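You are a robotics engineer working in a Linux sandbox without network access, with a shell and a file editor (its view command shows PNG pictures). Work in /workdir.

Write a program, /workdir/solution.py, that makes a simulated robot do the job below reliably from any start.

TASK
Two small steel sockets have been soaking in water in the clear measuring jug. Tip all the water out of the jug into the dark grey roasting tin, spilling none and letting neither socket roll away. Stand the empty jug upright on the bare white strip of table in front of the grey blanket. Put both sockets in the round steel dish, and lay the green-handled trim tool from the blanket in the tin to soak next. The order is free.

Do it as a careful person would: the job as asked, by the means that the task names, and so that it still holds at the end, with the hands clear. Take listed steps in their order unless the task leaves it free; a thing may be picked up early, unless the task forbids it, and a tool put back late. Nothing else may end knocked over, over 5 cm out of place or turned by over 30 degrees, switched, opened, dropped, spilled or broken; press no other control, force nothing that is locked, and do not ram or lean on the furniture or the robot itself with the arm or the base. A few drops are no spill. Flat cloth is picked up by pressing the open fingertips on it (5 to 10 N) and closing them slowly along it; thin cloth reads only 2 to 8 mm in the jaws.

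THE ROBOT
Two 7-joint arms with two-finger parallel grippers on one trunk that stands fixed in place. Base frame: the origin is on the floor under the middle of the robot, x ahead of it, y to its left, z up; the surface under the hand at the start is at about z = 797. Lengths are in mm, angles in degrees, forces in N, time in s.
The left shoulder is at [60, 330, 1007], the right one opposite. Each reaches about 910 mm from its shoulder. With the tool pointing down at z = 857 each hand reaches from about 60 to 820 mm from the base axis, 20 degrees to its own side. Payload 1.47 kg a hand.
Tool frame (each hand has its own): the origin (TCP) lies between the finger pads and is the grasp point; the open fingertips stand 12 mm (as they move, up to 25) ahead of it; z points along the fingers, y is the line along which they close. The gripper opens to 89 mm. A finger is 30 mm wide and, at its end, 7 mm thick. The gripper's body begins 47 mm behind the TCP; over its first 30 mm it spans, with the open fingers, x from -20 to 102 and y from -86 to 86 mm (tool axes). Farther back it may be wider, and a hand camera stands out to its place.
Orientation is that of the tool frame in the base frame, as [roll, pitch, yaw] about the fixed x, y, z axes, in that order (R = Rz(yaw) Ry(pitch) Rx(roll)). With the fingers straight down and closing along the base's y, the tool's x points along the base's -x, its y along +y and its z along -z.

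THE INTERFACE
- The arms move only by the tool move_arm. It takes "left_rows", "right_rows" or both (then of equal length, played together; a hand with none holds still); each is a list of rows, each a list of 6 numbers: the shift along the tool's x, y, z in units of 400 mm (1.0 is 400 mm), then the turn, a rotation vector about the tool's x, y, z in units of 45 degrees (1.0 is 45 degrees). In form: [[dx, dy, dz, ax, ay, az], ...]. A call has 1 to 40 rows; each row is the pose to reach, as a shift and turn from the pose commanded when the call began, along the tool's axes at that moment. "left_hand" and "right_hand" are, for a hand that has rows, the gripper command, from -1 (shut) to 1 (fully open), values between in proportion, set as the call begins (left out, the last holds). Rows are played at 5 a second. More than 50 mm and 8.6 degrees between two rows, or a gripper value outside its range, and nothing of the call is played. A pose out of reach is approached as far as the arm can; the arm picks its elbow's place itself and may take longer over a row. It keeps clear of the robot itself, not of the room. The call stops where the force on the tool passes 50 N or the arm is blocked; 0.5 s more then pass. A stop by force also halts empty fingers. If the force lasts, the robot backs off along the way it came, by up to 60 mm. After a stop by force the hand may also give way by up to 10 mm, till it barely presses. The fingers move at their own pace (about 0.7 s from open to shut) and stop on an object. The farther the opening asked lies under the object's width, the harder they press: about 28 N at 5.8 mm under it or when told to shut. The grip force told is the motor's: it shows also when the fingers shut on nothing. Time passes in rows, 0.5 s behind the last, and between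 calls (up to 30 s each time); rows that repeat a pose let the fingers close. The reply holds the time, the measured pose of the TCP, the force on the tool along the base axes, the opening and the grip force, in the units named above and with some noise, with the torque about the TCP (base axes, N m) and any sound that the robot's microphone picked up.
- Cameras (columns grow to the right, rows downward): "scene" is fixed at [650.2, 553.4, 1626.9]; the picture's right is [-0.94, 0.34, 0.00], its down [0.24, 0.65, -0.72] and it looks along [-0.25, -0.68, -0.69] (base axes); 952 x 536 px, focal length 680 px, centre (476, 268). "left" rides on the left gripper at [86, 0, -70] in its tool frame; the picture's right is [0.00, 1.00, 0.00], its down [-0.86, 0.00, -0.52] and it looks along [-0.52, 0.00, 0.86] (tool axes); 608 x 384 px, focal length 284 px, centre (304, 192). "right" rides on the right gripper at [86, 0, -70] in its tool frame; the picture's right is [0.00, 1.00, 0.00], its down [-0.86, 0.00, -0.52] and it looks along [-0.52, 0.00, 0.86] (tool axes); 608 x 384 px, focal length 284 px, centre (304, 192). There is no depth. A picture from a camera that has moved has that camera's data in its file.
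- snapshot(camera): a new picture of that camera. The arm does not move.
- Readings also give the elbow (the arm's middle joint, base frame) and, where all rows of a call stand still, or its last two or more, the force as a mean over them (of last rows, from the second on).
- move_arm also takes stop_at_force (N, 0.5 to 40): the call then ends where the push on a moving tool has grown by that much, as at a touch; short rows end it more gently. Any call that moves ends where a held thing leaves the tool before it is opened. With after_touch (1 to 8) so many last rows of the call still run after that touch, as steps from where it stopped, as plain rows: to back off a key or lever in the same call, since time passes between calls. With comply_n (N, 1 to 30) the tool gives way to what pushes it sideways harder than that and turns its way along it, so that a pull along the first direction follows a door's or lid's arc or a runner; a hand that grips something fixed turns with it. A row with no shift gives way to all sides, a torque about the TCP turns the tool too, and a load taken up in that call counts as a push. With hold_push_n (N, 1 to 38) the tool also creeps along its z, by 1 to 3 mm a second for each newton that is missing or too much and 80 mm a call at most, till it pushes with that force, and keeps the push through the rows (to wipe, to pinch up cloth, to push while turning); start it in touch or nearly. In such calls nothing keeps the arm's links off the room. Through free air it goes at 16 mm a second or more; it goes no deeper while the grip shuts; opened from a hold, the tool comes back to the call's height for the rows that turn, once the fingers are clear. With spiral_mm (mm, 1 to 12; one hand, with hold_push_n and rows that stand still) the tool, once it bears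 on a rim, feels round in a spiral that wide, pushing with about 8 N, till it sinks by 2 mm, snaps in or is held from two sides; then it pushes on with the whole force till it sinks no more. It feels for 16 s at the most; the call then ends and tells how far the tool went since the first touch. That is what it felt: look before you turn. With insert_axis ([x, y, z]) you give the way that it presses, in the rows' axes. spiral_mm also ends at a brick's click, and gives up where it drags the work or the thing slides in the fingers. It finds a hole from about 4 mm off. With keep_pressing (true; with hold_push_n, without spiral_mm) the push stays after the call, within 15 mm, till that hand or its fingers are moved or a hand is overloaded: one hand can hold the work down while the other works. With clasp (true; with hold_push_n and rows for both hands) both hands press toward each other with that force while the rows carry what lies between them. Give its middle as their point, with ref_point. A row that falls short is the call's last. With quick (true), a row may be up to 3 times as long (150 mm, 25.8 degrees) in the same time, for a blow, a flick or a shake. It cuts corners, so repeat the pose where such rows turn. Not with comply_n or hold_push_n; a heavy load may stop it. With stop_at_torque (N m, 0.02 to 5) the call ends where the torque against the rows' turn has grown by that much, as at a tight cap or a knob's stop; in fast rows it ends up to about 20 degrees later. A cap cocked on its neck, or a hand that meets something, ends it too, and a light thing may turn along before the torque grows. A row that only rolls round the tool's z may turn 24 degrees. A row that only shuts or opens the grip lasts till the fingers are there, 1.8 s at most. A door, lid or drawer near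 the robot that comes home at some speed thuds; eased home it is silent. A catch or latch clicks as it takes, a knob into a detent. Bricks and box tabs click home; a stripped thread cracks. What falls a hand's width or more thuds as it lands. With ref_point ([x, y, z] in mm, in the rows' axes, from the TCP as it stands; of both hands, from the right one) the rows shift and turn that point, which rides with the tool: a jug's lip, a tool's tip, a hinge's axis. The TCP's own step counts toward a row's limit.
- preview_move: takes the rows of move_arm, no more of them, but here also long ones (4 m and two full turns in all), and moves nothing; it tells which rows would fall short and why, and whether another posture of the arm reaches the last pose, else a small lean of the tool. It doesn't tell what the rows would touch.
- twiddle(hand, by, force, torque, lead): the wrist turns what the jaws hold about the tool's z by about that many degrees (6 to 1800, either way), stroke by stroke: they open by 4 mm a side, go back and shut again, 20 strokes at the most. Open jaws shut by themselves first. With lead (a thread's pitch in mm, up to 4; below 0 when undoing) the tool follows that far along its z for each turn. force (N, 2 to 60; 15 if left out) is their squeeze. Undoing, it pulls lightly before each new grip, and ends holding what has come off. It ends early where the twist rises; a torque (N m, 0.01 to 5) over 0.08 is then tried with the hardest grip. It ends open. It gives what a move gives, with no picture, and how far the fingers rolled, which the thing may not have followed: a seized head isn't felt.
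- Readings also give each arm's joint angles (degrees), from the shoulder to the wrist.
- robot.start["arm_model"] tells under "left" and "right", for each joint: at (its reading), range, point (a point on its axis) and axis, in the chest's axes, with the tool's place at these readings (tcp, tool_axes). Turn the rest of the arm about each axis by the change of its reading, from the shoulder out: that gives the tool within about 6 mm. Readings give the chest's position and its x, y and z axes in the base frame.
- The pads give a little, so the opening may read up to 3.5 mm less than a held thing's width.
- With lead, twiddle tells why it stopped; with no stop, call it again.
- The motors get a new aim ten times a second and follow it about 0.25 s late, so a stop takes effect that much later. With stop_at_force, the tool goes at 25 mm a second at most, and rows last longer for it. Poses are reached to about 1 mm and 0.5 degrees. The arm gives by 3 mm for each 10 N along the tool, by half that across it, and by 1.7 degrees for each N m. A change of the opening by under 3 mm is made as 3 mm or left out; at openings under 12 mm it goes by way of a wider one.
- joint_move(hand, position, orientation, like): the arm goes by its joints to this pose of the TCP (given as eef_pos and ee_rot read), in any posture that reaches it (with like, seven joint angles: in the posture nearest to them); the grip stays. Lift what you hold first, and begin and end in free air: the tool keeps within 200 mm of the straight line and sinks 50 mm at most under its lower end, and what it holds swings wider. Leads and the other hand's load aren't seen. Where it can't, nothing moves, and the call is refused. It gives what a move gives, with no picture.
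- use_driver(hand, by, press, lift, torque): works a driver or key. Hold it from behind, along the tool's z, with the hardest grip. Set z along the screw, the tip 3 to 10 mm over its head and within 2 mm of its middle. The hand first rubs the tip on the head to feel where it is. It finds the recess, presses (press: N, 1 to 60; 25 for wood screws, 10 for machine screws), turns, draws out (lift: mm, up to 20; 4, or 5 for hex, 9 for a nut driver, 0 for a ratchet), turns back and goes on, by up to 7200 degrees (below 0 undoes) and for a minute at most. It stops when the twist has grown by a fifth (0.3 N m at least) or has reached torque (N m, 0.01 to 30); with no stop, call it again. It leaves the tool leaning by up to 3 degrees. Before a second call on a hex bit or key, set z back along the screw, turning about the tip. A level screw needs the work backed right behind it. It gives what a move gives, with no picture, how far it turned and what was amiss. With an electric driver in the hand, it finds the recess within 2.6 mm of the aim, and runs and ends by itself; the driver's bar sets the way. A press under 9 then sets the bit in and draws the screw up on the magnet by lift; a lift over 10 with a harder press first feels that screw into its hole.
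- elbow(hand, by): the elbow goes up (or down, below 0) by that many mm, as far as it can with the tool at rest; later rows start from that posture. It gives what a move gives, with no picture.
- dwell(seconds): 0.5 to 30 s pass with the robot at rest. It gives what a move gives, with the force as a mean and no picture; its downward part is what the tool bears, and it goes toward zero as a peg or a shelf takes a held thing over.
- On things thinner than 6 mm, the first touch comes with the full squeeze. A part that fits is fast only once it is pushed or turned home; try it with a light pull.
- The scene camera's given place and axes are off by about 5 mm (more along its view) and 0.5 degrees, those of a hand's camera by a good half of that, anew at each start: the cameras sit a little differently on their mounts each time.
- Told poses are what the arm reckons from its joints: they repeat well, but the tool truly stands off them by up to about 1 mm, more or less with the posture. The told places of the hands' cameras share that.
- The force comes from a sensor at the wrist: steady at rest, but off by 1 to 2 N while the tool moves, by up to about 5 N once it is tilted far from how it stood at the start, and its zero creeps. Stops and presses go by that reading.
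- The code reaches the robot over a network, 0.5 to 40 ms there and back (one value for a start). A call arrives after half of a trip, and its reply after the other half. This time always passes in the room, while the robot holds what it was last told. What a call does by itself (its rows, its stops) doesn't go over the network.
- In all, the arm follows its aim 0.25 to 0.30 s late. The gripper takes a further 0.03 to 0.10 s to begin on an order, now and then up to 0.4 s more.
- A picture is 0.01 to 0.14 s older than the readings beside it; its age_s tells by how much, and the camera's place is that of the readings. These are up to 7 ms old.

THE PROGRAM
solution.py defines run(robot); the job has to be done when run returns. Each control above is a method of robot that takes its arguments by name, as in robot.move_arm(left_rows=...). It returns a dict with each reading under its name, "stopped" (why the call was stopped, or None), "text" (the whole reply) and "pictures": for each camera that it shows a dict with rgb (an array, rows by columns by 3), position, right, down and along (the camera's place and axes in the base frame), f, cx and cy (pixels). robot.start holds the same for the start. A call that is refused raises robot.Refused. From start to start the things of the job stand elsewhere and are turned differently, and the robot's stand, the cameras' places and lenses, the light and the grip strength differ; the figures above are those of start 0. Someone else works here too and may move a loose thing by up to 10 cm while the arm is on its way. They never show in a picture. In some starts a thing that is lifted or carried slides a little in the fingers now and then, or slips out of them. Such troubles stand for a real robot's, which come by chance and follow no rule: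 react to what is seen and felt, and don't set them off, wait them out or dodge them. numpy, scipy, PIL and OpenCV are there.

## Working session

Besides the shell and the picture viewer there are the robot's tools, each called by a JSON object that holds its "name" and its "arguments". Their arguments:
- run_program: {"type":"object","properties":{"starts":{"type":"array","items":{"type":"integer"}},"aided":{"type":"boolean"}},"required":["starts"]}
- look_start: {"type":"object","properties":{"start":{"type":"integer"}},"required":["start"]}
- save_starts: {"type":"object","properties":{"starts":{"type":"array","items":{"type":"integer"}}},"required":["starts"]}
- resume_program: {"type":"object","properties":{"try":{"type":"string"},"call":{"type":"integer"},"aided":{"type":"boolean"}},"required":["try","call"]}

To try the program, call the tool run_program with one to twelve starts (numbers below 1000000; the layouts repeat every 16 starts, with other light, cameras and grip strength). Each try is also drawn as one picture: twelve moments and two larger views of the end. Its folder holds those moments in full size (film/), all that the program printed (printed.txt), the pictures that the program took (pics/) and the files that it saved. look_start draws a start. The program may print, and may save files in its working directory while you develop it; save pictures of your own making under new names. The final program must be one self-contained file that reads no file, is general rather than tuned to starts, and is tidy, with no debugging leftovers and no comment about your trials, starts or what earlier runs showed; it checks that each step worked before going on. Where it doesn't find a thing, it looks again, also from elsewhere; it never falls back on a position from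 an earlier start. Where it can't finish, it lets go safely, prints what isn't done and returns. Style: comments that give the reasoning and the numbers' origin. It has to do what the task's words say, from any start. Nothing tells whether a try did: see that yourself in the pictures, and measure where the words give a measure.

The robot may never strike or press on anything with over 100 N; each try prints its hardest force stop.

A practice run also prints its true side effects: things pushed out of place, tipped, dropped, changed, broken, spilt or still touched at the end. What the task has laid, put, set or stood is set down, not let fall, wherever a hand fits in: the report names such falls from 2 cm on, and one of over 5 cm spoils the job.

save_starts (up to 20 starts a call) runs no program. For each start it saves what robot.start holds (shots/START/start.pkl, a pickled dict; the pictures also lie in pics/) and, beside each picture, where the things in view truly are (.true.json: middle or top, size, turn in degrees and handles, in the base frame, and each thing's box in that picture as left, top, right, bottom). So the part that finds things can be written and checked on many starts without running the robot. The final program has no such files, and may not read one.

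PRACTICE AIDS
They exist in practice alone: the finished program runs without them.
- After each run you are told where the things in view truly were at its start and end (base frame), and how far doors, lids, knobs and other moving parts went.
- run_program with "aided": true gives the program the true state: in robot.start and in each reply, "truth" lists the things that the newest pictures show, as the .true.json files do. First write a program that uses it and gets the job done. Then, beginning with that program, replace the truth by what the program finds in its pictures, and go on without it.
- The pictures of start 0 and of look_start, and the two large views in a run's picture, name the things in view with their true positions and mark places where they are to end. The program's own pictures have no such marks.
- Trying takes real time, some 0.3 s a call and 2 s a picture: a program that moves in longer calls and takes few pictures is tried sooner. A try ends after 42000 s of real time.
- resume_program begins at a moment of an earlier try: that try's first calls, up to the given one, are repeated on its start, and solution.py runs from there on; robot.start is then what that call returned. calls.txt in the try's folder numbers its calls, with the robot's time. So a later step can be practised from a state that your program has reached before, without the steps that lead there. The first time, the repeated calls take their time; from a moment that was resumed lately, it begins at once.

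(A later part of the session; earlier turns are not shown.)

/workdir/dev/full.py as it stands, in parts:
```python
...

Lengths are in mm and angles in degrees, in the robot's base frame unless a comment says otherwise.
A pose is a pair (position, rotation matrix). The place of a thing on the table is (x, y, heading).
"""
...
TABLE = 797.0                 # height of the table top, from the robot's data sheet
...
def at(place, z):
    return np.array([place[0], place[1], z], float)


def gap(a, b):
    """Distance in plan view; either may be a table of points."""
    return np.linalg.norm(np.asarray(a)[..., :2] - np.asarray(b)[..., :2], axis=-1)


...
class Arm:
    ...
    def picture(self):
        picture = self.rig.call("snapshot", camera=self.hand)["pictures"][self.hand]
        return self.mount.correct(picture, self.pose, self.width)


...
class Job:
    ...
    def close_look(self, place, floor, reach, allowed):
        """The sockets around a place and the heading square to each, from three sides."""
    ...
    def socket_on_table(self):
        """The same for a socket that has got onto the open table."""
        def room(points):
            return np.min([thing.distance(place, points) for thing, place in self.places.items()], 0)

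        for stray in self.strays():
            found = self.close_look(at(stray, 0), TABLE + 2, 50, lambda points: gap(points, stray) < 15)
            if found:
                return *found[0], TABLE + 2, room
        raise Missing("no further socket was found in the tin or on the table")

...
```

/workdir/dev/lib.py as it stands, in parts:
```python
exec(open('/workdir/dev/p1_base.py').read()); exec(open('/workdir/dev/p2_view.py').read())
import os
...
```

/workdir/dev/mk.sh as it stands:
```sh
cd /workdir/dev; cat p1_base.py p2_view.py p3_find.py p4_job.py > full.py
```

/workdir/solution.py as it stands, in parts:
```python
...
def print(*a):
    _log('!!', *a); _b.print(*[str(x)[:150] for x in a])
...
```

View /workdir/dev/a.png

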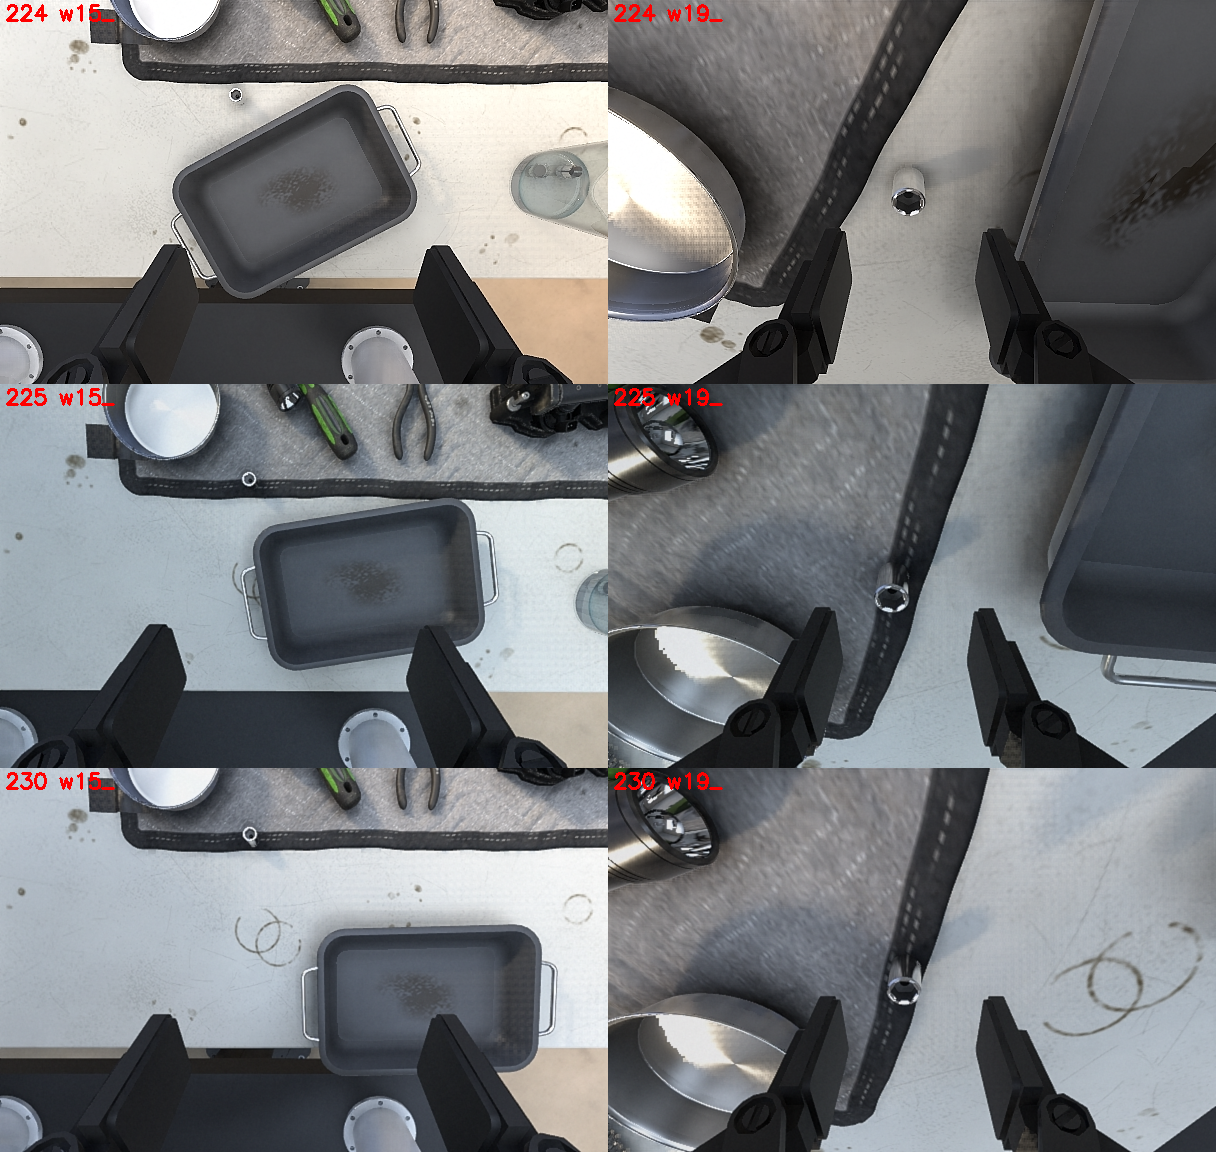

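```bash
cd /workdir; python - <<'EOF'
p='dev/p4_job.py'; s=open(p).read()
a='''            found = self.close_look(at(stray, 0), TABLE + 2, 50, lambda points: gap(points, stray) < 15)
'''
b='''            # Within 12 mm there is room for one socket only, so an edge beside it can't be taken for a second.
            found = self.close_look(at(stray, 0), TABLE + 2, 50, lambda points: gap(points, stray) < 12)
'''
assert s.count(a)==1; open(p,'w').write(s.replace(a,b))
EOF
sh dev/mk.sh; cp dev/full.py solution.py; sed -n '/^class Job/,$p' solution.py
```

```text
class Job:
    """Each step looks first. It returns True if it sees its work done; else it does a piece and is called again."""
    # From 430 mm up a picture covers about 900 by 400 mm. The first three cover the middle of the table, where the
    # arms work; the others are for a search.
    OVERVIEW = [(400, -200), (650, -100), (450, 200)]
    FURTHER = [(400, -550), (700, -400), (700, 200), (400, 480), (300, 0)]
    TRIES = 8           # for each step; it needs two at most when nothing goes wrong

    def __init__(self, robot):
        self.rig = Rig(robot)
        self.places, self.arms = self.rig.places, (self.rig.right, self.rig.left)
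        self.overview, self.first_places = [], {}
        self.blanket = None             # x of the blanket's front edge
        self.pours, self.empty, self.stood, self.laid = 0, False, False, False
        self.delivered = 0              # how many sockets have been put in the dish
        self.tried = []                 # the grips that were tried on sockets
        self.held = None                # arm, thing, pose and opening to put it back with
        self.handled = False            # whether anything was picked up in this round
        self.slipped_at = None          # where the hand was after it last lost or put back something
        self.spent, self.troubles = Counter(), {}       # for each step: the tries it has used, and its last trouble

    # ---- looking

    def look(self, target, height, offset=(0, 0)):
        """A picture from above, with the target a little over its middle, where the fingers hide nothing."""
        def ways(arm):
            out = unit(at(at(target, 0) - arm.kin.shoulder, 0))
            for shift in (0, 40, -40, 80, -80, -160):
                for side in (0, 30, -30, 60, -60):
                    eye = at(target, height) + at(offset, 0) + out * shift
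                    pose = camera_pose(eye, at(target, TABLE) - 35 * heading(side), side)
                    yield [raised(pose, max(TRAVEL - pose[0][2], 0)), pose]
        arm, way = self.rig.choose(ways, self.arms)
        arm.go(way[-1], opening=OPEN)
        return arm.picture()

    def survey(self):
        self.overview = [self.look(target, TABLE + 430) for target in self.OVERVIEW]
        for thing in (TIN, DISH, JUG, TOOL):
            fits = [thing.locate(view, target, 300) for view, target in zip(self.overview, self.OVERVIEW)]
            place, fit = max(fits, key=lambda fit: fit[1])
            if fit > 0.85 * thing.enough:
                self.places[thing] = place
        self.first_places = dict(self.places)
        return True

    def guesses(self, thing):
        """Where a thing was last seen, and then wherever a search of the table shows something like it."""
        if thing in self.places:
            yield self.places[thing]
        for target in self.OVERVIEW + self.FURTHER:
            place, fit = thing.locate(self.look(target, TABLE + 430), target, 300)
            if fit > 0.85 * thing.enough:
                yield place

    def find(self, thing, height=TABLE + 340, offset=(0, 0)):
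        """A thing's place now, taken from a picture that has it near the middle, and that picture."""
        for guess in self.guesses(thing):
            for _ in range(3):
                view = self.look(guess, height, offset)
                place, fit = thing.locate(view, guess, 130)
                if fit < 0.85 * thing.enough:
                    break
                if fit > thing.enough and gap(place, guess) < 40:
                    self.places[thing] = place
                    return place, view
                guess = place
        self.places.pop(thing, None)
        raise Missing(f"the {thing.name} was not found")

    def confirm(self, arm, thing):
        """The last look before a grip: the thing may have been moved while the hand was on its way."""
        place = thing.follow(arm.picture(), self.places[thing])
        if place is not self.places[thing]:
            if place is not None:
                self.places[thing] = place
            raise Trouble(f"the {thing.name} is not where it was")

    # ---- handling

    def take(self, arm, thing, grip, opening, widths, lift):
        """From just over the grip: feels its way down, shuts, checks the width of what it has, and lifts."""
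        above = arm.pose
        touched = arm.feel(grip, 5, 3.5)
        blocked = touched and arm.pose[0][2] > grip[0][2] + 5
        if touched and not blocked:
            arm.move(raised(arm.pose, 2))
        width = None if blocked else arm.grip(0)
        if blocked or not widths[0] < width < widths[1]:
            arm.grip(opening)
            arm.move(above, step=15)
            raise Trouble("the fingers met something too early" if blocked else f"the fingers shut to {width:.0f} mm")
        self.held, self.handled = (arm, thing, arm.pose, opening), True
        self.places.pop(thing, None)
        arm.move(raised(grip, lift), step=15)

    def bring(self, arm, goal, ways):
        """Carries what the hand holds over a goal, following it if it has been moved. Returns the way on from there."""
        for _ in range(4):
            place = self.places[goal]
            way = max(ways(place), key=lambda way: min(arm.room_from_here(way), Arm.AMPLE - 4))
            if arm.room_from_here(way) < Arm.ROOM:
                raise Trouble(f"the {goal.name} is out of this posture's reach")
            arm.move(way[0], step=22, degrees=5)
            found = goal.follow(arm.picture(), place)
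            if found is None:
                # Higher up, and with the camera swung forward, the picture takes in more.
                p, r = way[0]
                arm.move((p + Z * 70, turn(r[:, 1], 15) @ r), step=22, degrees=5)
                found = goal.follow(arm.picture(), place)
                if found is None:
                    raise Trouble(f"the {goal.name} is not where it was")
            if found is place:
                return way
            self.places[goal] = found
        raise Trouble(f"the {goal.name} doesn't stay in one place")

    def set_down(self, arm, pose, opening):
        """Lowers what the hand holds until it is borne, opens and rises. It may hang lower than when it was taken."""
        arm.move(raised(pose, SLIDE + 20), step=20)
        for _ in range(3):
            before = arm.pose[0][2]
            touched = arm.feel(raised(pose, -10), 3, 2.5)
            height = arm.pose[0][2] - pose[0][2]
            # An early touch may be a sagging end or the sensor's noise; it is firm when going on gains nothing.
            if not touched or height < 4 or before - arm.pose[0][2] < 3:
                break
        if arm.width < 12:
            raise Trouble("the held thing left the fingers")
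        if not touched or height > SLIDE + 14:
            raise Trouble(f"the held thing was not borne where it should be, but {height:.0f} mm off that height")
        arm.grip(opening or arm.width + 14)
        self.held = None
        arm.move(raised(pose, 80), step=20)

    def let_go(self):
        """After trouble: puts back what the hand still holds, or notes where it lost it."""
        if self.held is None:
            return
        arm, thing, home, opening = self.held
        if arm.width > 12:
            try:
                arm.move(raised(arm.pose, 25), raised(home, 105), step=20, degrees=5)
                self.set_down(arm, home, opening)
            except Trouble:
                if arm.width > 12:
                    arm.feel((at(arm.pose[0], TABLE + 15), arm.pose[1]), 4, 3)
                    arm.grip(opening)
                    arm.move(raised(arm.pose, 80), step=20)
        self.held, self.slipped_at = None, arm.pose[0]
        if thing:
            self.places[thing] = np.array([*arm.pose[0][:2], 0])

    # ---- the jug

    def free_spots(self, side):
        """Bare places for the jug in the middle of the strip, to the left (1) or right (-1) of the tin, the best first.
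        From 310 mm off the tin's middle on, the jug leaves the hand room to work anywhere in the tin."""
        tin = self.places[TIN]
        for ahead, away in ((40, 380), (140, 320), (-60, 450)):
            target = tin[0] + ahead if self.blanket is None else self.blanket - 130, tin[1] + side * away
            view = self.look(target, TABLE + 430)
            if side < 0:
                self.blanket = blanket_edge(view, target) or self.blanket
            if self.blanket is not None:
                # The strip is 300 mm wide between the table's edge and the blanket.
                spots = [np.array([self.blanket - 150, tin[1] + side * d, 90]) for d in range(320, 521, 25)]
                spots = [spot for spot in spots if bare(view, spot)]
                if spots:
                    # Where it is to stay it gets some more room; on the left the right arm has to reach it.
                    return sorted(spots, key=lambda spot: abs(gap(spot, tin) - (370 if side < 0 else 0)))
        raise Missing("no bare place was found on the strip")

    def standing_ways(self, spots):
        for spot in spots:
            if TIN.distance(self.places[TIN], spot) > 160:
                for toward in (spot[2], spot[2] + 30, spot[2] - 30):
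                    yield [jug_upright((*spot[:2], toward), 100), jug_upright((*spot[:2], toward))]

    def pouring_ways(self, tin):
        # The sockets and the trim tool's handle, should they lie in the tin already, are less than 35 mm high.
        return pouring_ways(tin, 35 if self.pours or self.laid else 0)

    def pour(self, arm, unloaded):
        """Tips the held jug out into the tin. unloaded is the force reading of the empty hand."""
        for _ in range(2):
            way = self.bring(arm, TIN, self.pouring_ways)
            for pace, stages in groupby(zip(POUR, way[1:]), lambda stage: stage[0][3]):
                arm.move(*[pose for _, pose in stages], step=12, degrees=pace)
            self.rig.call("dwell", seconds=2)
            self.pours += 1
            arm.move(*way[1 + len(POUR):], step=25, degrees=6)
            # The jug weighs 1.5 N, and 3 N or more with its water.
            if unloaded - arm.weight() < 2.4:
                break
        self.empty = True

    def jug_step(self):
        if self.stood:
            jug, view = self.find(JUG)
            inside = level(jug, 45, TABLE + 15, 1)
            # Seen through the jug, a socket reaches 0.35 or more and the bare floor 0.1.
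            left_in = sockets_in(glint([view], inside), inside, gap(inside, jug) < 32, 0.24)
            if left_in and self.pours < 2 and self.delivered < 2:
                self.empty = False
            # Its foot is 100 mm wide; 75 mm from the strip's middle it is still 25 mm from either edge.
            if self.empty and abs(jug[0] - (self.blanket - 150)) < 75:
                return True
        self.stood = False
        tin, _ = self.find(TIN)
        spots = self.free_spots(-1)
        jug, _ = self.find(JUG)
        del self.places[JUG]            # it goes with the hand, so it is nothing to plan around
        picking = [jug_upright(jug, 70), jug_upright(jug), jug_upright(jug, 85)]
        try:
            middles = [[]] if self.empty else list(self.pouring_ways(tin))
            ends = list(self.standing_ways(spots))[:6]
            ways = [picking + middle + end for middle in middles for end in ends]
            arm, way = self.rig.choose(lambda arm: ways, [self.rig.right])
            final = True
        except Trouble:
            # Beyond the right arm's reach: the left arm stands it next to the tin first.
            self.places[JUG] = jug
            spots = self.free_spots(1)
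            del self.places[JUG]
            ways = [picking + end for end in self.standing_ways(spots)]
            arm, way = self.rig.choose(lambda arm: ways, [self.rig.left])
            final = False
        arm.go(way[0], then=way[1:], opening=78)
        self.places[JUG] = jug
        unloaded = arm.weight()
        self.confirm(arm, JUG)
        self.take(arm, JUG, way[1], 78, (44, 56), 85)
        if final and not self.empty:
            self.pour(arm, unloaded)
        ends = list(self.standing_ways(spots))
        end = max(ends, key=lambda end: min(arm.room_from_here(end), Arm.AMPLE - 4), default=None)
        if end is None or arm.room_from_here(end) < Arm.ROOM:
            raise Trouble("no bare place on the strip is within this posture's reach")
        arm.move(end[0], step=22, degrees=5)
        self.set_down(arm, end[1], 78)
        spout = end[1][1] @ JUG_HAND.T @ X
        self.places[JUG], self.stood = np.array([*(end[1][0] - spout * JUG_GRIP[0])[:2], bearing(spout)]), final
        return False

    # ---- the sockets

    def close_look(self, place, floor, reach, allowed):
        """The sockets around a place and the heading square to each, from three sides."""
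        lengthwise = 0, 0, wrap(place[2] - 90, 180) + 90
        offsets = [beside(lengthwise, *offset, 0) for offset in ((70, -20), (-70, -20), (0, 20))]
        views = [self.look(place, TABLE + 260, offset) for offset in offsets]
        points = level(place, reach, floor + 13, 1)
        sockets = sockets_in(glint(views, points), points, allowed(points))
        return [(socket, crosswise(views, socket)) for socket in sockets]

    def strays(self):
        """Places on the open table where something of a socket's size lies that wasn't there at first."""
        around = self.places[TIN] if self.slipped_at is None else self.slipped_at
        points = level(around, 300, TABLE + 13, 1)
        # A tall thing hides table beside it in a picture, the more the taller it is.
        open_table = np.all([thing.distance(place, points) > thing.height / 4
                             for thing, place in [*self.places.items(), *self.first_places.items()]], 0)
        for target, before in zip(self.OVERVIEW, self.overview):
            yield from sockets_in(change(before, self.look(target, TABLE + 430), points), points, open_table)

    def socket_in_tin(self):
        """A socket's place, the heading square to it, the height of its floor and a function for the room around it."""
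        def wall(points):
            return -box_distance(*local(tin, points), (120, 76), 20)

        def room(points):
            return np.min([wall(points)] + [gap(points, other) - 16 for other, _ in found[1:]], 0)

        tin, _ = self.find(TIN)
        # Once the trim tool lies in the tin, its steel would be taken for sockets.
        found = [] if self.laid else self.close_look(tin, TIN_FLOOR, 160, lambda points: wall(points) > 8)
        return (*found[0], TIN_FLOOR, room) if found else None

    def socket_on_table(self):
        """The same for a socket that has got onto the open table."""
        def room(points):
            return np.min([thing.distance(place, points) for thing, place in self.places.items()], 0)

        for stray in self.strays():
            # Within 12 mm there is room for one socket only, so an edge beside it can't be taken for a second.
            found = self.close_look(at(stray, 0), TABLE + 2, 50, lambda points: gap(points, stray) < 12)
            if found:
                return *found[0], TABLE + 2, room
        raise Missing("no further socket was found in the tin or on the table")

    def sockets_in_dish(self):
        """The dish's place and the places of the sockets in it."""
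        # Seen at a slant, a standing socket shows its dark side against the dish's bright floor.
        dish, view = self.find(DISH, TABLE + 290, (-90, -50))
        points = level(dish, 70, DISH_FLOOR + 11, 1)
        found = sockets_in(glint([view], points) * (gap(points, dish) < 58), points, gap(points, dish) < 50)
        # One picture may miss a socket or take a shadow for one, so a count that would change the plan is checked.
        if len(found) < min(self.delivered, 2) or (len(found) > self.delivered and self.slipped_at is not None):
            close = self.close_look(dish, DISH_FLOOR, 70, lambda points: gap(points, dish) < 50)
            found = [socket for socket, _ in close] or found
        return dish, found

    def socket_step(self):
        dish, in_dish = self.sockets_in_dish()
        if len(in_dish) == 2 and self.delivered >= 2:
            return True
        found = self.socket_in_tin()
        if found is None and len(in_dish) == 2 and self.slipped_at is not None:
            # It is where it belongs, and close to the wall the fingers would only shove the dish about.
            print("A socket slipped out of the fingers into the dish and is left there")
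            self.delivered = 2
            return True
        socket, across, floor, room = found or self.socket_on_table()
        others = [at(other - dish, 0) for other in in_dish]
        grips = socket_grips(socket, across, floor, room, self.places.get(JUG), self.tried)

        def ways(arm):
            for grip, _ in grips:
                for end in dish_ways(dish, others, arm.kin.shoulder):
                    yield [(at(socket, TRAVEL), grip[1]), grip, (at(socket, LOW + 10), grip[1]), *end]

        arm, way = self.rig.choose(ways, self.arms)
        opening = next(opening for grip, opening in grips if grip is way[1])
        self.tried.append(way[1])
        arm.go(raised(way[1], 60), then=way[1:], opening=opening)
        # The last look before the grip. The socket goes along if the tin is moved, so both are checked.
        view, points = arm.picture(), level(socket, 50, socket[2], 1)
        pushed = TIN.follow(view, self.places[TIN]) if floor == TIN_FLOOR else None
        if (pushed is not None and pushed is not self.places[TIN]
                or not sockets_in(glint([view], points), points, gap(points, socket) < 8)):
            raise Trouble("the socket is not where it was")
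        self.take(arm, None, way[1], opening, (17, 39), LOW + 10 - way[1][0][2])
        end = self.bring(arm, DISH, lambda dish: dish_ways(dish, others, arm.kin.shoulder))
        self.set_down(arm, end[1], None)
        self.delivered += 1
        return False

    # ---- the trim tool

    def tool_step(self):
        tin, _ = self.find(TIN)
        tool, _ = self.find(TOOL)
        ends = np.array([beside(tool, along, 0, 0) for along in (TOOL.low[0], TOOL.high[0])])
        self.laid = TIN.distance(tin, ends).max() < -14         # both ends are inside the rim, which is 9 mm wide
        if self.laid:
            return True

        def ways(_):
            for lean in (0, 15, 30):
                # The lower corner of a leaning fingertip dips, so the hand stays that much higher.
                grip = at(tool, TOOL_GRIP + lean / 8), hand_down(tool[2], lean)
                for end in laying_ways(tin, tool[2], lean):
                    yield [raised(grip, 60), grip, raised(grip, 105), *end]

        arm, way = self.rig.choose(ways, self.arms)
        lean = np.degrees(np.arccos(min(-way[1][1][2, 2], 1)))
        arm.go(way[0], then=way[1:], opening=54)
        self.confirm(arm, TOOL)
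        self.take(arm, TOOL, way[1], 54, (26, 38), 105)         # the handle is 34 mm thick
        end = self.bring(arm, TIN, lambda tin: laying_ways(tin, tool[2], lean))
        self.set_down(arm, end[1], 50)
        self.places[TOOL] = np.array([*end[1][0][:2], bearing(end[1][1][:, 0])])
        return False

    # ---- the whole

    def attempt(self, step):
        """Repeats a step until it sees its work done. Returns None, or the last trouble if it could not be done."""
        while self.spent[step] < self.TRIES:
            try:
                if step():
                    return None
                self.spent[step] += 1
            except Trouble as trouble:
                self.spent[step] += 1
                self.troubles[step] = trouble
                print(f"At {self.rig.last['clock']:.0f} s: {trouble}")
                try:
                    self.let_go()
                except Trouble as further:
                    print(f"While letting go: {further}")
                if isinstance(trouble, Missing):
                    break
        return self.troubles.get(step, "it did not hold")


def run(robot):
    job = Job(robot)
    job.attempt(job.survey)
    steps = {"tip the jug out into the tin and stand it on the strip": job.jug_step,
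             "put both sockets in the dish": job.socket_step,
             "lay the trim tool in the tin": job.tool_step}
    # Every further round sees whether everything still holds and mends what doesn't, until one has nothing to do.
    for later in (False, True, True, True):
        job.handled, troubles = False, {}
        for text, step in steps.items():
            troubles[text] = job.attempt(step)
            if troubles[text] and not later:
                break           # the later steps would make this one harder to mend
        if later and not job.handled:
            break
    for text, trouble in troubles.items():
        print(f"Not done: {text} ({trouble})" if trouble else f"Done: {text}")
```

```bash
cd /workdir; python - <<'EOF'
def edit(p, pairs):
    s=open(p).read()
    for a,b in pairs:
        assert s.count(a)==1,(p,s.count(a),a)
        s=s.replace(a,b)
    open(p,'w').write(s)
edit('dev/p4_job.py',[
('''        # One picture may miss a socket or take a shadow for one, so a count that would change the plan is checked.
        if len(found) < min(self.delivered, 2) or (len(found) > self.delivered and self.slipped_at is not None):
''','''        # One picture may miss a socket or take a shadow for one, so an unexpected count is checked from three sides.
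        if len(found) != min(self.delivered, 2):
'''),
('''        if found is None and len(in_dish) == 2 and self.slipped_at is not None:
            # It is where it belongs, and close to the wall the fingers would only shove the dish about.
            print("A socket slipped out of the fingers into the dish and is left there")
''','''        if found is None and len(in_dish) == 2:
            # One has slipped into the dish. It belongs there, and near the wall the fingers would only shove the dish.
            print("A socket lies in the dish without having been set down there; it is left as it is")
'''),
])
edit('dev/p1_base.py',[
('''
Lengths are in mm''','''
The hand cameras find each thing by fitting its measured outline to the edges in a picture. A model of each arm tells
beforehand whether a posture can follow a whole way, from the grip to the setting down. Every step looks, does a piece
of its work and looks again, so a thing that has been moved or has slipped is found anew.

Lengths are in mm'''),
])
EOF
sh dev/mk.sh; cp dev/full.py solution.py; awk 'length>120{print FILENAME": "FNR": "$0}' solution.py; grep -n -i "trial\|start [0-9]\|earlier run\|debug\|open(\|pickle\|truth" solution.py; python - <<'EOF'
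import ast,builtins,symtable
src=open('/workdir/solution.py').read(); tree=ast.parse(src)
import runpy; g=runpy.run_path('/workdir/solution.py')
def walk(t):
    for s in t.get_symbols():
        if s.is_global() and s.is_referenced() and s.get_name() not in g and not hasattr(builtins,s.get_name()): print('undefined',s.get_name(),t.get_name())
    for c in t.get_children(): walk(c)
walk(symtable.symtable(src,'s','exec'))
import re
names=[n.name for n in ast.walk(tree) if isinstance(n,(ast.FunctionDef,ast.ClassDef))]+[k for k in g if k.isupper()]
print('unused:',[n for n in set(names) if len(re.findall(r'\b'+n+r'\b',src))<2])
print(len(src.splitlines()),'lines')
EOF
cp solution.py dev/final_a.py
```

```text
unused: []
1148 lines
```

{"name": "run_program", "arguments": {"starts": [241,243,246,249,251,253]}}

```text
start 241: the program ran to its end; ended at 269 s after 123 calls; force stops 0; side effects: spilled 1 ml, and the words allow no drop; picture: runs/020_start241/film.png
truly, at the start (base frame, mm): measuring jug middle [400.0, 155.0, 869.0], turned -90.0 degrees; roasting tin middle [352.0, -292.0, 822.0], turned -81.0 degrees; bare table strip top [325.0, -250.0, 797.0], turned -90.0 degrees; 17 mm socket middle [420.0, 150.0, 815.0], turned -90.0 degrees; steel parts dish middle [590.0, -20.0, 821.0], turned -90.0 degrees; trim clip tool middle [636.0, -202.0, 813.0], turned -90.0 degrees
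truly, at the end (base frame, mm): measuring jug middle [329.0, -677.0, 869.0], turned -89.0 degrees; roasting tin middle [352.0, -292.0, 822.0], turned -81.0 degrees; bare table strip top [325.0, -250.0, 797.0], turned -90.0 degrees; 17 mm socket middle [606.0, -13.0, 824.0], turned 174.0 degrees; steel parts dish middle [590.0, -20.0, 821.0], turned -90.0 degrees; 19 mm socket middle [563.0, -42.0, 825.0], turned 121.0 degrees; trim clip tool middle [351.0, -294.0, 814.0], turned -45.0 degrees; near left captive bolt middle [592.0, -477.0, 847.0], slid to -0.0 (shut 0.0, open 10.0); sponge middle [560.0, 430.0, 813.0]; port gasket middle [631.0, -538.0, 869.0], turned -90.0 degrees; universal joint middle [655.0, -422.0, 807.0], turned 57.0 degrees; pliers handle middle [661.0, -366.0, 805.0], turned to -0.0 degrees (shut 0.0, open 22.0); hose pliers middle [672.0, -348.0, 805.0], turned -90.0 degrees; swivel drive middle [663.0, -436.0, 807.0], turned to 0.0 degrees (shut -10.0, open 115.0); port gasket middle [684.0, -488.0, 869.0], turned -90.0 degrees
truly, parts that move: lockout tail cap turns from 0 (shut) to 90 (open) degrees: 0 at the start, 0 to 0 on the way, 0 at the end; near left captive bolt slides from 0 (shut) to 10 (open) mm: -0 at the start, -0 to -0 on the way, -0 at the end; flashlight button slides from 0 (shut) to 2 (open) mm: -0 at the start, -0 to -0 on the way, -0 at the end; pliers handle turns from 0 (shut) to 22 (open) degrees: -0 at the start, -0 to -0 on the way, -0 at the end; near second captive bolt slides from 0 (shut) to 10 (open) mm: -0 at the start, -0 to -0 on the way, -0 at the end; near third captive bolt slides from 0 (shut) to 10 (open) mm: -0 at the start, -0 to -0 on the way, -0 at the end; swivel drive turns from -10 (shut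) to 115 (open) degrees: 0 at the start, 0 to 0 on the way, 0 at the end; far left captive bolt slides from 0 (shut) to 10 (open) mm: -0 at the start, -0 to -0 on the way, -0 at the end
Done: tip the jug out into the tin and stand it on the strip
Done: put both sockets in the dish
Done: lay the trim tool in the tin

start 243: the program ran to its end; ended at 260 s after 129 calls; force stops 0; side effects: none; picture: runs/020_start243/film.png
truly, at the start (base frame, mm): measuring jug middle [500.0, 205.0, 869.0], turned -90.0 degrees; roasting tin middle [393.0, -92.0, 822.0], turned 97.0 degrees; bare table strip top [425.0, -200.0, 797.0], turned -90.0 degrees; 17 mm socket middle [520.0, 200.0, 815.0], turned -90.0 degrees; steel parts dish middle [690.0, 30.0, 821.0], turned -90.0 degrees; trim clip tool middle [736.0, -152.0, 813.0], turned -90.0 degrees
truly, at the end (base frame, mm): measuring jug middle [427.0, -476.0, 869.0], turned -89.0 degrees; roasting tin middle [393.0, -92.0, 822.0], turned 97.0 degrees; bare table strip top [425.0, -200.0, 797.0], turned -90.0 degrees; 17 mm socket middle [708.0, 41.0, 824.0], turned -61.0 degrees; steel parts dish middle [690.0, 30.0, 821.0], turned -90.0 degrees; 19 mm socket middle [421.0, 6.0, 815.0], turned 34.0 degrees; trim clip tool middle [394.0, -90.0, 823.0], turned -49.0 degrees
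truly, parts that move: lockout tail cap turns from 0 (shut) to 90 (open) degrees: 0 at the start, 0 to 0 on the way, 0 at the end; pliers handle turns from 0 (shut) to 22 (open) degrees: -0 at the start, -0 to -0 on the way, -0 at the end; near left captive bolt slides from 0 (shut) to 10 (open) mm: -0 at the start, -0 to -0 on the way, -0 at the end; flashlight button slides from 0 (shut) to 2 (open) mm: -0 at the start, -0 to -0 on the way, -0 at the end
At 170 s: the right hand fell short of its aim
At 171 s: the right hand fell short of its aim
At 184 s: the right hand fell short of its aim
At 187 s: the right hand fell short of its aim
At 202 s: the right hand fell short of its aim
At 204 s: the right hand fell short of its aim
At 204 s: the right hand fell short of its aim
Done: tip the jug out into the tin and stand it on the strip
Not done: put both sockets in the dish (the right hand fell short of its aim)
Done: lay the trim tool in the tin

start 246: the program ran to its end; ended at 325 s after 158 calls; force stops 0; side effects: none; picture: runs/020_start246/film.png
truly, at the start (base frame, mm): measuring jug middle [450.0, 155.0, 869.0], turned -90.0 degrees; roasting tin middle [314.0, -365.0, 822.0], turned -89.0 degrees; bare table strip top [375.0, -250.0, 797.0], turned -90.0 degrees; 17 mm socket middle [470.0, 150.0, 815.0], turned -90.0 degrees; steel parts dish middle [640.0, -20.0, 821.0], turned -90.0 degrees; trim clip tool middle [686.0, -202.0, 813.0], turned -90.0 degrees
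truly, at the end (base frame, mm): measuring jug middle [375.0, -748.0, 869.0], turned -92.0 degrees; roasting tin middle [314.0, -365.0, 822.0], turned -89.0 degrees; bare table strip top [375.0, -250.0, 797.0], turned -90.0 degrees; 17 mm socket middle [654.0, -12.0, 824.0], turned 172.0 degrees; steel parts dish middle [640.0, -20.0, 821.0], turned -90.0 degrees; 19 mm socket middle [609.0, -29.0, 825.0], turned 117.0 degrees; trim clip tool middle [313.0, -364.0, 814.0], turned -53.0 degrees; sponge middle [610.0, 430.0, 813.0]
truly, parts that move: lockout tail cap turns from 0 (shut) to 90 (open) degrees: 0 at the start, 0 to 0 on the way, 0 at the end; swivel drive turns from -10 (shut) to 115 (open) degrees: 0 at the start, 0 to 0 on the way, 0 at the end; pliers handle turns from 0 (shut) to 22 (open) degrees: -0 at the start, -0 to -0 on the way, -0 at the end; flashlight button slides from 0 (shut) to 2 (open) mm: -0 at the start, -0 to -0 on the way, -0 at the end; near left captive bolt slides from 0 (shut) to 10 (open) mm: -0 at the start, -0 to -0 on the way, -0 at the end
At 210 s: stopped in row 16 (right hand): the held thing left the tool; the commanded pose is now the measured one
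Done: tip the jug out into the tin and stand it on the strip
Done: put both sockets in the dish
Done: lay the trim tool in the tin

start 249: the program ran to its end; ended at 284 s after 145 calls; force stops 0; side effects: none; picture: runs/020_start249/film.png
truly, at the start (base frame, mm): measuring jug middle [450.0, 205.0, 869.0], turned -90.0 degrees; roasting tin middle [344.0, -82.0, 822.0], turned -96.0 degrees; bare table strip top [375.0, -200.0, 797.0], turned -90.0 degrees; 17 mm socket middle [470.0, 200.0, 815.0], turned -90.0 degrees; steel parts dish middle [634.0, 60.0, 821.0], turned 174.0 degrees; trim clip tool middle [686.0, -152.0, 813.0], turned -90.0 degrees
truly, at the end (base frame, mm): measuring jug middle [371.0, -466.0, 869.0], turned -96.0 degrees; roasting tin middle [344.0, -82.0, 822.0], turned -96.0 degrees; bare table strip top [375.0, -200.0, 797.0], turned -90.0 degrees; 17 mm socket middle [658.0, 83.0, 824.0], turned 126.0 degrees; steel parts dish middle [634.0, 60.0, 821.0], turned 174.0 degrees; 19 mm socket middle [614.0, 45.0, 825.0], turned 124.0 degrees; trim clip tool middle [346.0, -79.0, 814.0], turned -62.0 degrees; sponge middle [610.0, 480.0, 813.0]
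truly, parts that move: lockout tail cap turns from 0 (shut) to 90 (open) degrees: 0 at the start, 0 to 0 on the way, 0 at the end; near left captive bolt slides from 0 (shut) to 10 (open) mm: -0 at the start, -0 to -0 on the way, -0 at the end; pliers handle turns from 0 (shut) to 22 (open) degrees: -0 at the start, -0 to -0 on the way, -0 at the end; flashlight button slides from 0 (shut) to 2 (open) mm: -0 at the start, -0 to -0 on the way, -0 at the end
At 232 s: stopped in row 5 (right hand): the held thing left the tool; the commanded pose is now the measured one
Done: tip the jug out into the tin and stand it on the strip
Done: put both sockets in the dish
Done: lay the trim tool in the tin

start 251: the program ran to its end; ended at 295 s after 147 calls; force stops 0; side effects: none; picture: runs/020_start251/film.png
truly, at the start (base frame, mm): measuring jug middle [450.0, 205.0, 869.0], turned -90.0 degrees; roasting tin middle [333.0, -190.0, 822.0], turned 77.0 degrees; bare table strip top [375.0, -200.0, 797.0], turned -90.0 degrees; 17 mm socket middle [470.0, 200.0, 815.0], turned -90.0 degrees; steel parts dish middle [658.0, 60.0, 821.0], turned 1.0 degrees; trim clip tool middle [686.0, -152.0, 813.0], turned -90.0 degrees
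truly, at the end (base frame, mm): measuring jug middle [380.0, -575.0, 869.0], turned -86.0 degrees; roasting tin middle [333.0, -190.0, 822.0], turned 77.0 degrees; bare table strip top [375.0, -200.0, 797.0], turned -90.0 degrees; 17 mm socket middle [676.0, 73.0, 824.0], turned -167.0 degrees; steel parts dish middle [658.0, 60.0, 821.0], turned 1.0 degrees; 19 mm socket middle [640.0, 50.0, 825.0], turned 146.0 degrees; trim clip tool middle [333.0, -190.0, 814.0], turned -68.0 degrees; sponge middle [610.0, 480.0, 813.0]
truly, parts that move: lockout tail cap turns from 0 (shut) to 90 (open) degrees: 0 at the start, 0 to 0 on the way, 0 at the end; near left captive bolt slides from 0 (shut) to 10 (open) mm: -0 at the start, -0 to -0 on the way, -0 at the end; pliers handle turns from 0 (shut) to 22 (open) degrees: -0 at the start, -0 to -0 on the way, -0 at the end; flashlight button slides from 0 (shut) to 2 (open) mm: -0 at the start, -0 to -0 on the way, -0 at the end; swivel drive turns from -10 (shut) to 115 (open) degrees: 0 at the start, 0 to 0 on the way, 0 at the end
At 149 s: stopped in row 5 (right hand): the held thing left the tool; the commanded pose is now the measured one
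Done: tip the jug out into the tin and stand it on the strip
Done: put both sockets in the dish
Done: lay the trim tool in the tin

start 253: the program ran to its end; ended at 277 s after 132 calls; force stops 0; side effects: none; picture: runs/020_start253/film.png
truly, at the start (base frame, mm): measuring jug middle [450.0, 155.0, 869.0], turned -90.0 degrees; roasting tin middle [333.0, -175.0, 822.0], turned -92.0 degrees; bare table strip top [375.0, -250.0, 797.0], turned -90.0 degrees; 17 mm socket middle [470.0, 150.0, 815.0], turned -90.0 degrees; steel parts dish middle [608.0, 6.0, 821.0], turned -92.0 degrees; trim clip tool middle [686.0, -202.0, 813.0], turned -90.0 degrees
truly, at the end (base frame, mm): measuring jug middle [375.0, -559.0, 869.0], turned -89.0 degrees; roasting tin middle [333.0, -175.0, 822.0], turned -92.0 degrees; bare table strip top [375.0, -250.0, 797.0], turned -90.0 degrees; 17 mm socket middle [620.0, 16.0, 824.0], turned -59.0 degrees; steel parts dish middle [608.0, 6.0, 821.0], turned -92.0 degrees; 19 mm socket middle [586.0, -7.0, 825.0], turned 160.0 degrees; trim clip tool middle [335.0, -172.0, 814.0], turned -58.0 degrees; sponge middle [610.0, 430.0, 813.0]
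truly, parts that move: lockout tail cap turns from 0 (shut) to 90 (open) degrees: 0 at the start, 0 to 0 on the way, 0 at the end; near left captive bolt slides from 0 (shut) to 10 (open) mm: -0 at the start, -0 to -0 on the way, -0 at the end; pliers handle turns from 0 (shut) to 22 (open) degrees: -0 at the start, -0 to -0 on the way, -0 at the end; swivel drive turns from -10 (shut) to 115 (open) degrees: 0 at the start, 0 to 0 on the way, 0 at the end; flashlight button slides from 0 (shut) to 2 (open) mm: -0 at the start, -0 to -0 on the way, -0 at the end
Done: tip the jug out into the tin and stand it on the strip
Done: put both sockets in the dish
Done: lay the trim tool in the tin
```

```bash
cd /workdir; cmp solution.py dev/final_a.py; ls runs/020_start243 runs/020_start243/pics | head -80; awk '$2>140 && $2<215' runs/020_start243/calls.txt | tr '\n' ';'
```

```text
runs/020_start243:
calls.txt
film
film.png
pics
printed.txt
solution.py

runs/020_start243/pics:
000_left.json
000_left.png
000_right.json
000_right.png
000_scene.json
000_scene.png
005_right.json
005_right.png
007_right.json
007_right.png
010_right.json
010_right.png
013_right.json
013_right.png
015_right.json
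015_right.png
018_right.json
018_right.png
021_right.json
021_right.png
028_right.json
028_right.png
052_right.json
052_right.png
054_right.json
054_right.png
058_right.json
058_right.png
060_right.json
060_right.png
063_right.json
063_right.png
067_right.json
067_right.png
070_right.json
070_right.png
077_right.json
077_right.png
085_right.json
085_right.png
091_right.json
091_right.png
099_right.json
099_right.png
110_right.json
110_right.png
116_right.json
116_right.png
125_right.json
125_right.png
127_right.json
127_right.png
129_right.json
129_right.png
132_right.json
132_right.png
138_right.json
138_right.png
148_right.json
148_right.png
150_right.json
150_right.png
152_right.json
152_right.png
154_right.json
154_right.png
156_right.json
156_right.png
56 141.5 s move_arm;57 143.4 s move_arm;58 147.4 s move_arm;59 147.5 s snapshot;60 148.7 s move_arm;61 153.1 s move_arm;62 154.7 s move_arm;63 156.4 s move_arm;64 158.1 s move_arm;65 160.5 s move_arm;66 160.5 s snapshot;67 161.8 s move_arm;68 163.2 s move_arm;69 166.3 s joint_move;70 167.6 s move_arm;71 167.6 s snapshot;72 168.8 s move_arm;73 170.0 s move_arm;74 171.1 s move_arm;75 172.9 s move_arm;76 175.5 s joint_move;77 176.9 s move_arm;78 176.9 s snapshot;79 178.2 s move_arm;80 179.6 s move_arm;81 182.8 s joint_move;82 183.9 s move_arm;83 185.1 s move_arm;84 187.1 s move_arm;85 189.3 s move_arm;86 191.4 s joint_move;87 192.8 s move_arm;88 192.8 s snapshot;89 194.1 s move_arm;90 195.5 s move_arm;91 198.7 s joint_move;92 200.0 s move_arm;93 200.0 s snapshot;94 201.3 s move_arm;95 202.5 s move_arm;96 203.5 s move_arm;97 204.5 s move_arm;98 206.1 s move_arm;99 208.6 s joint_move;100 209.8 s move_arm;101 209.8 s snapshot;102 213.4 s move_arm;103 213.4 s snapshot;
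```

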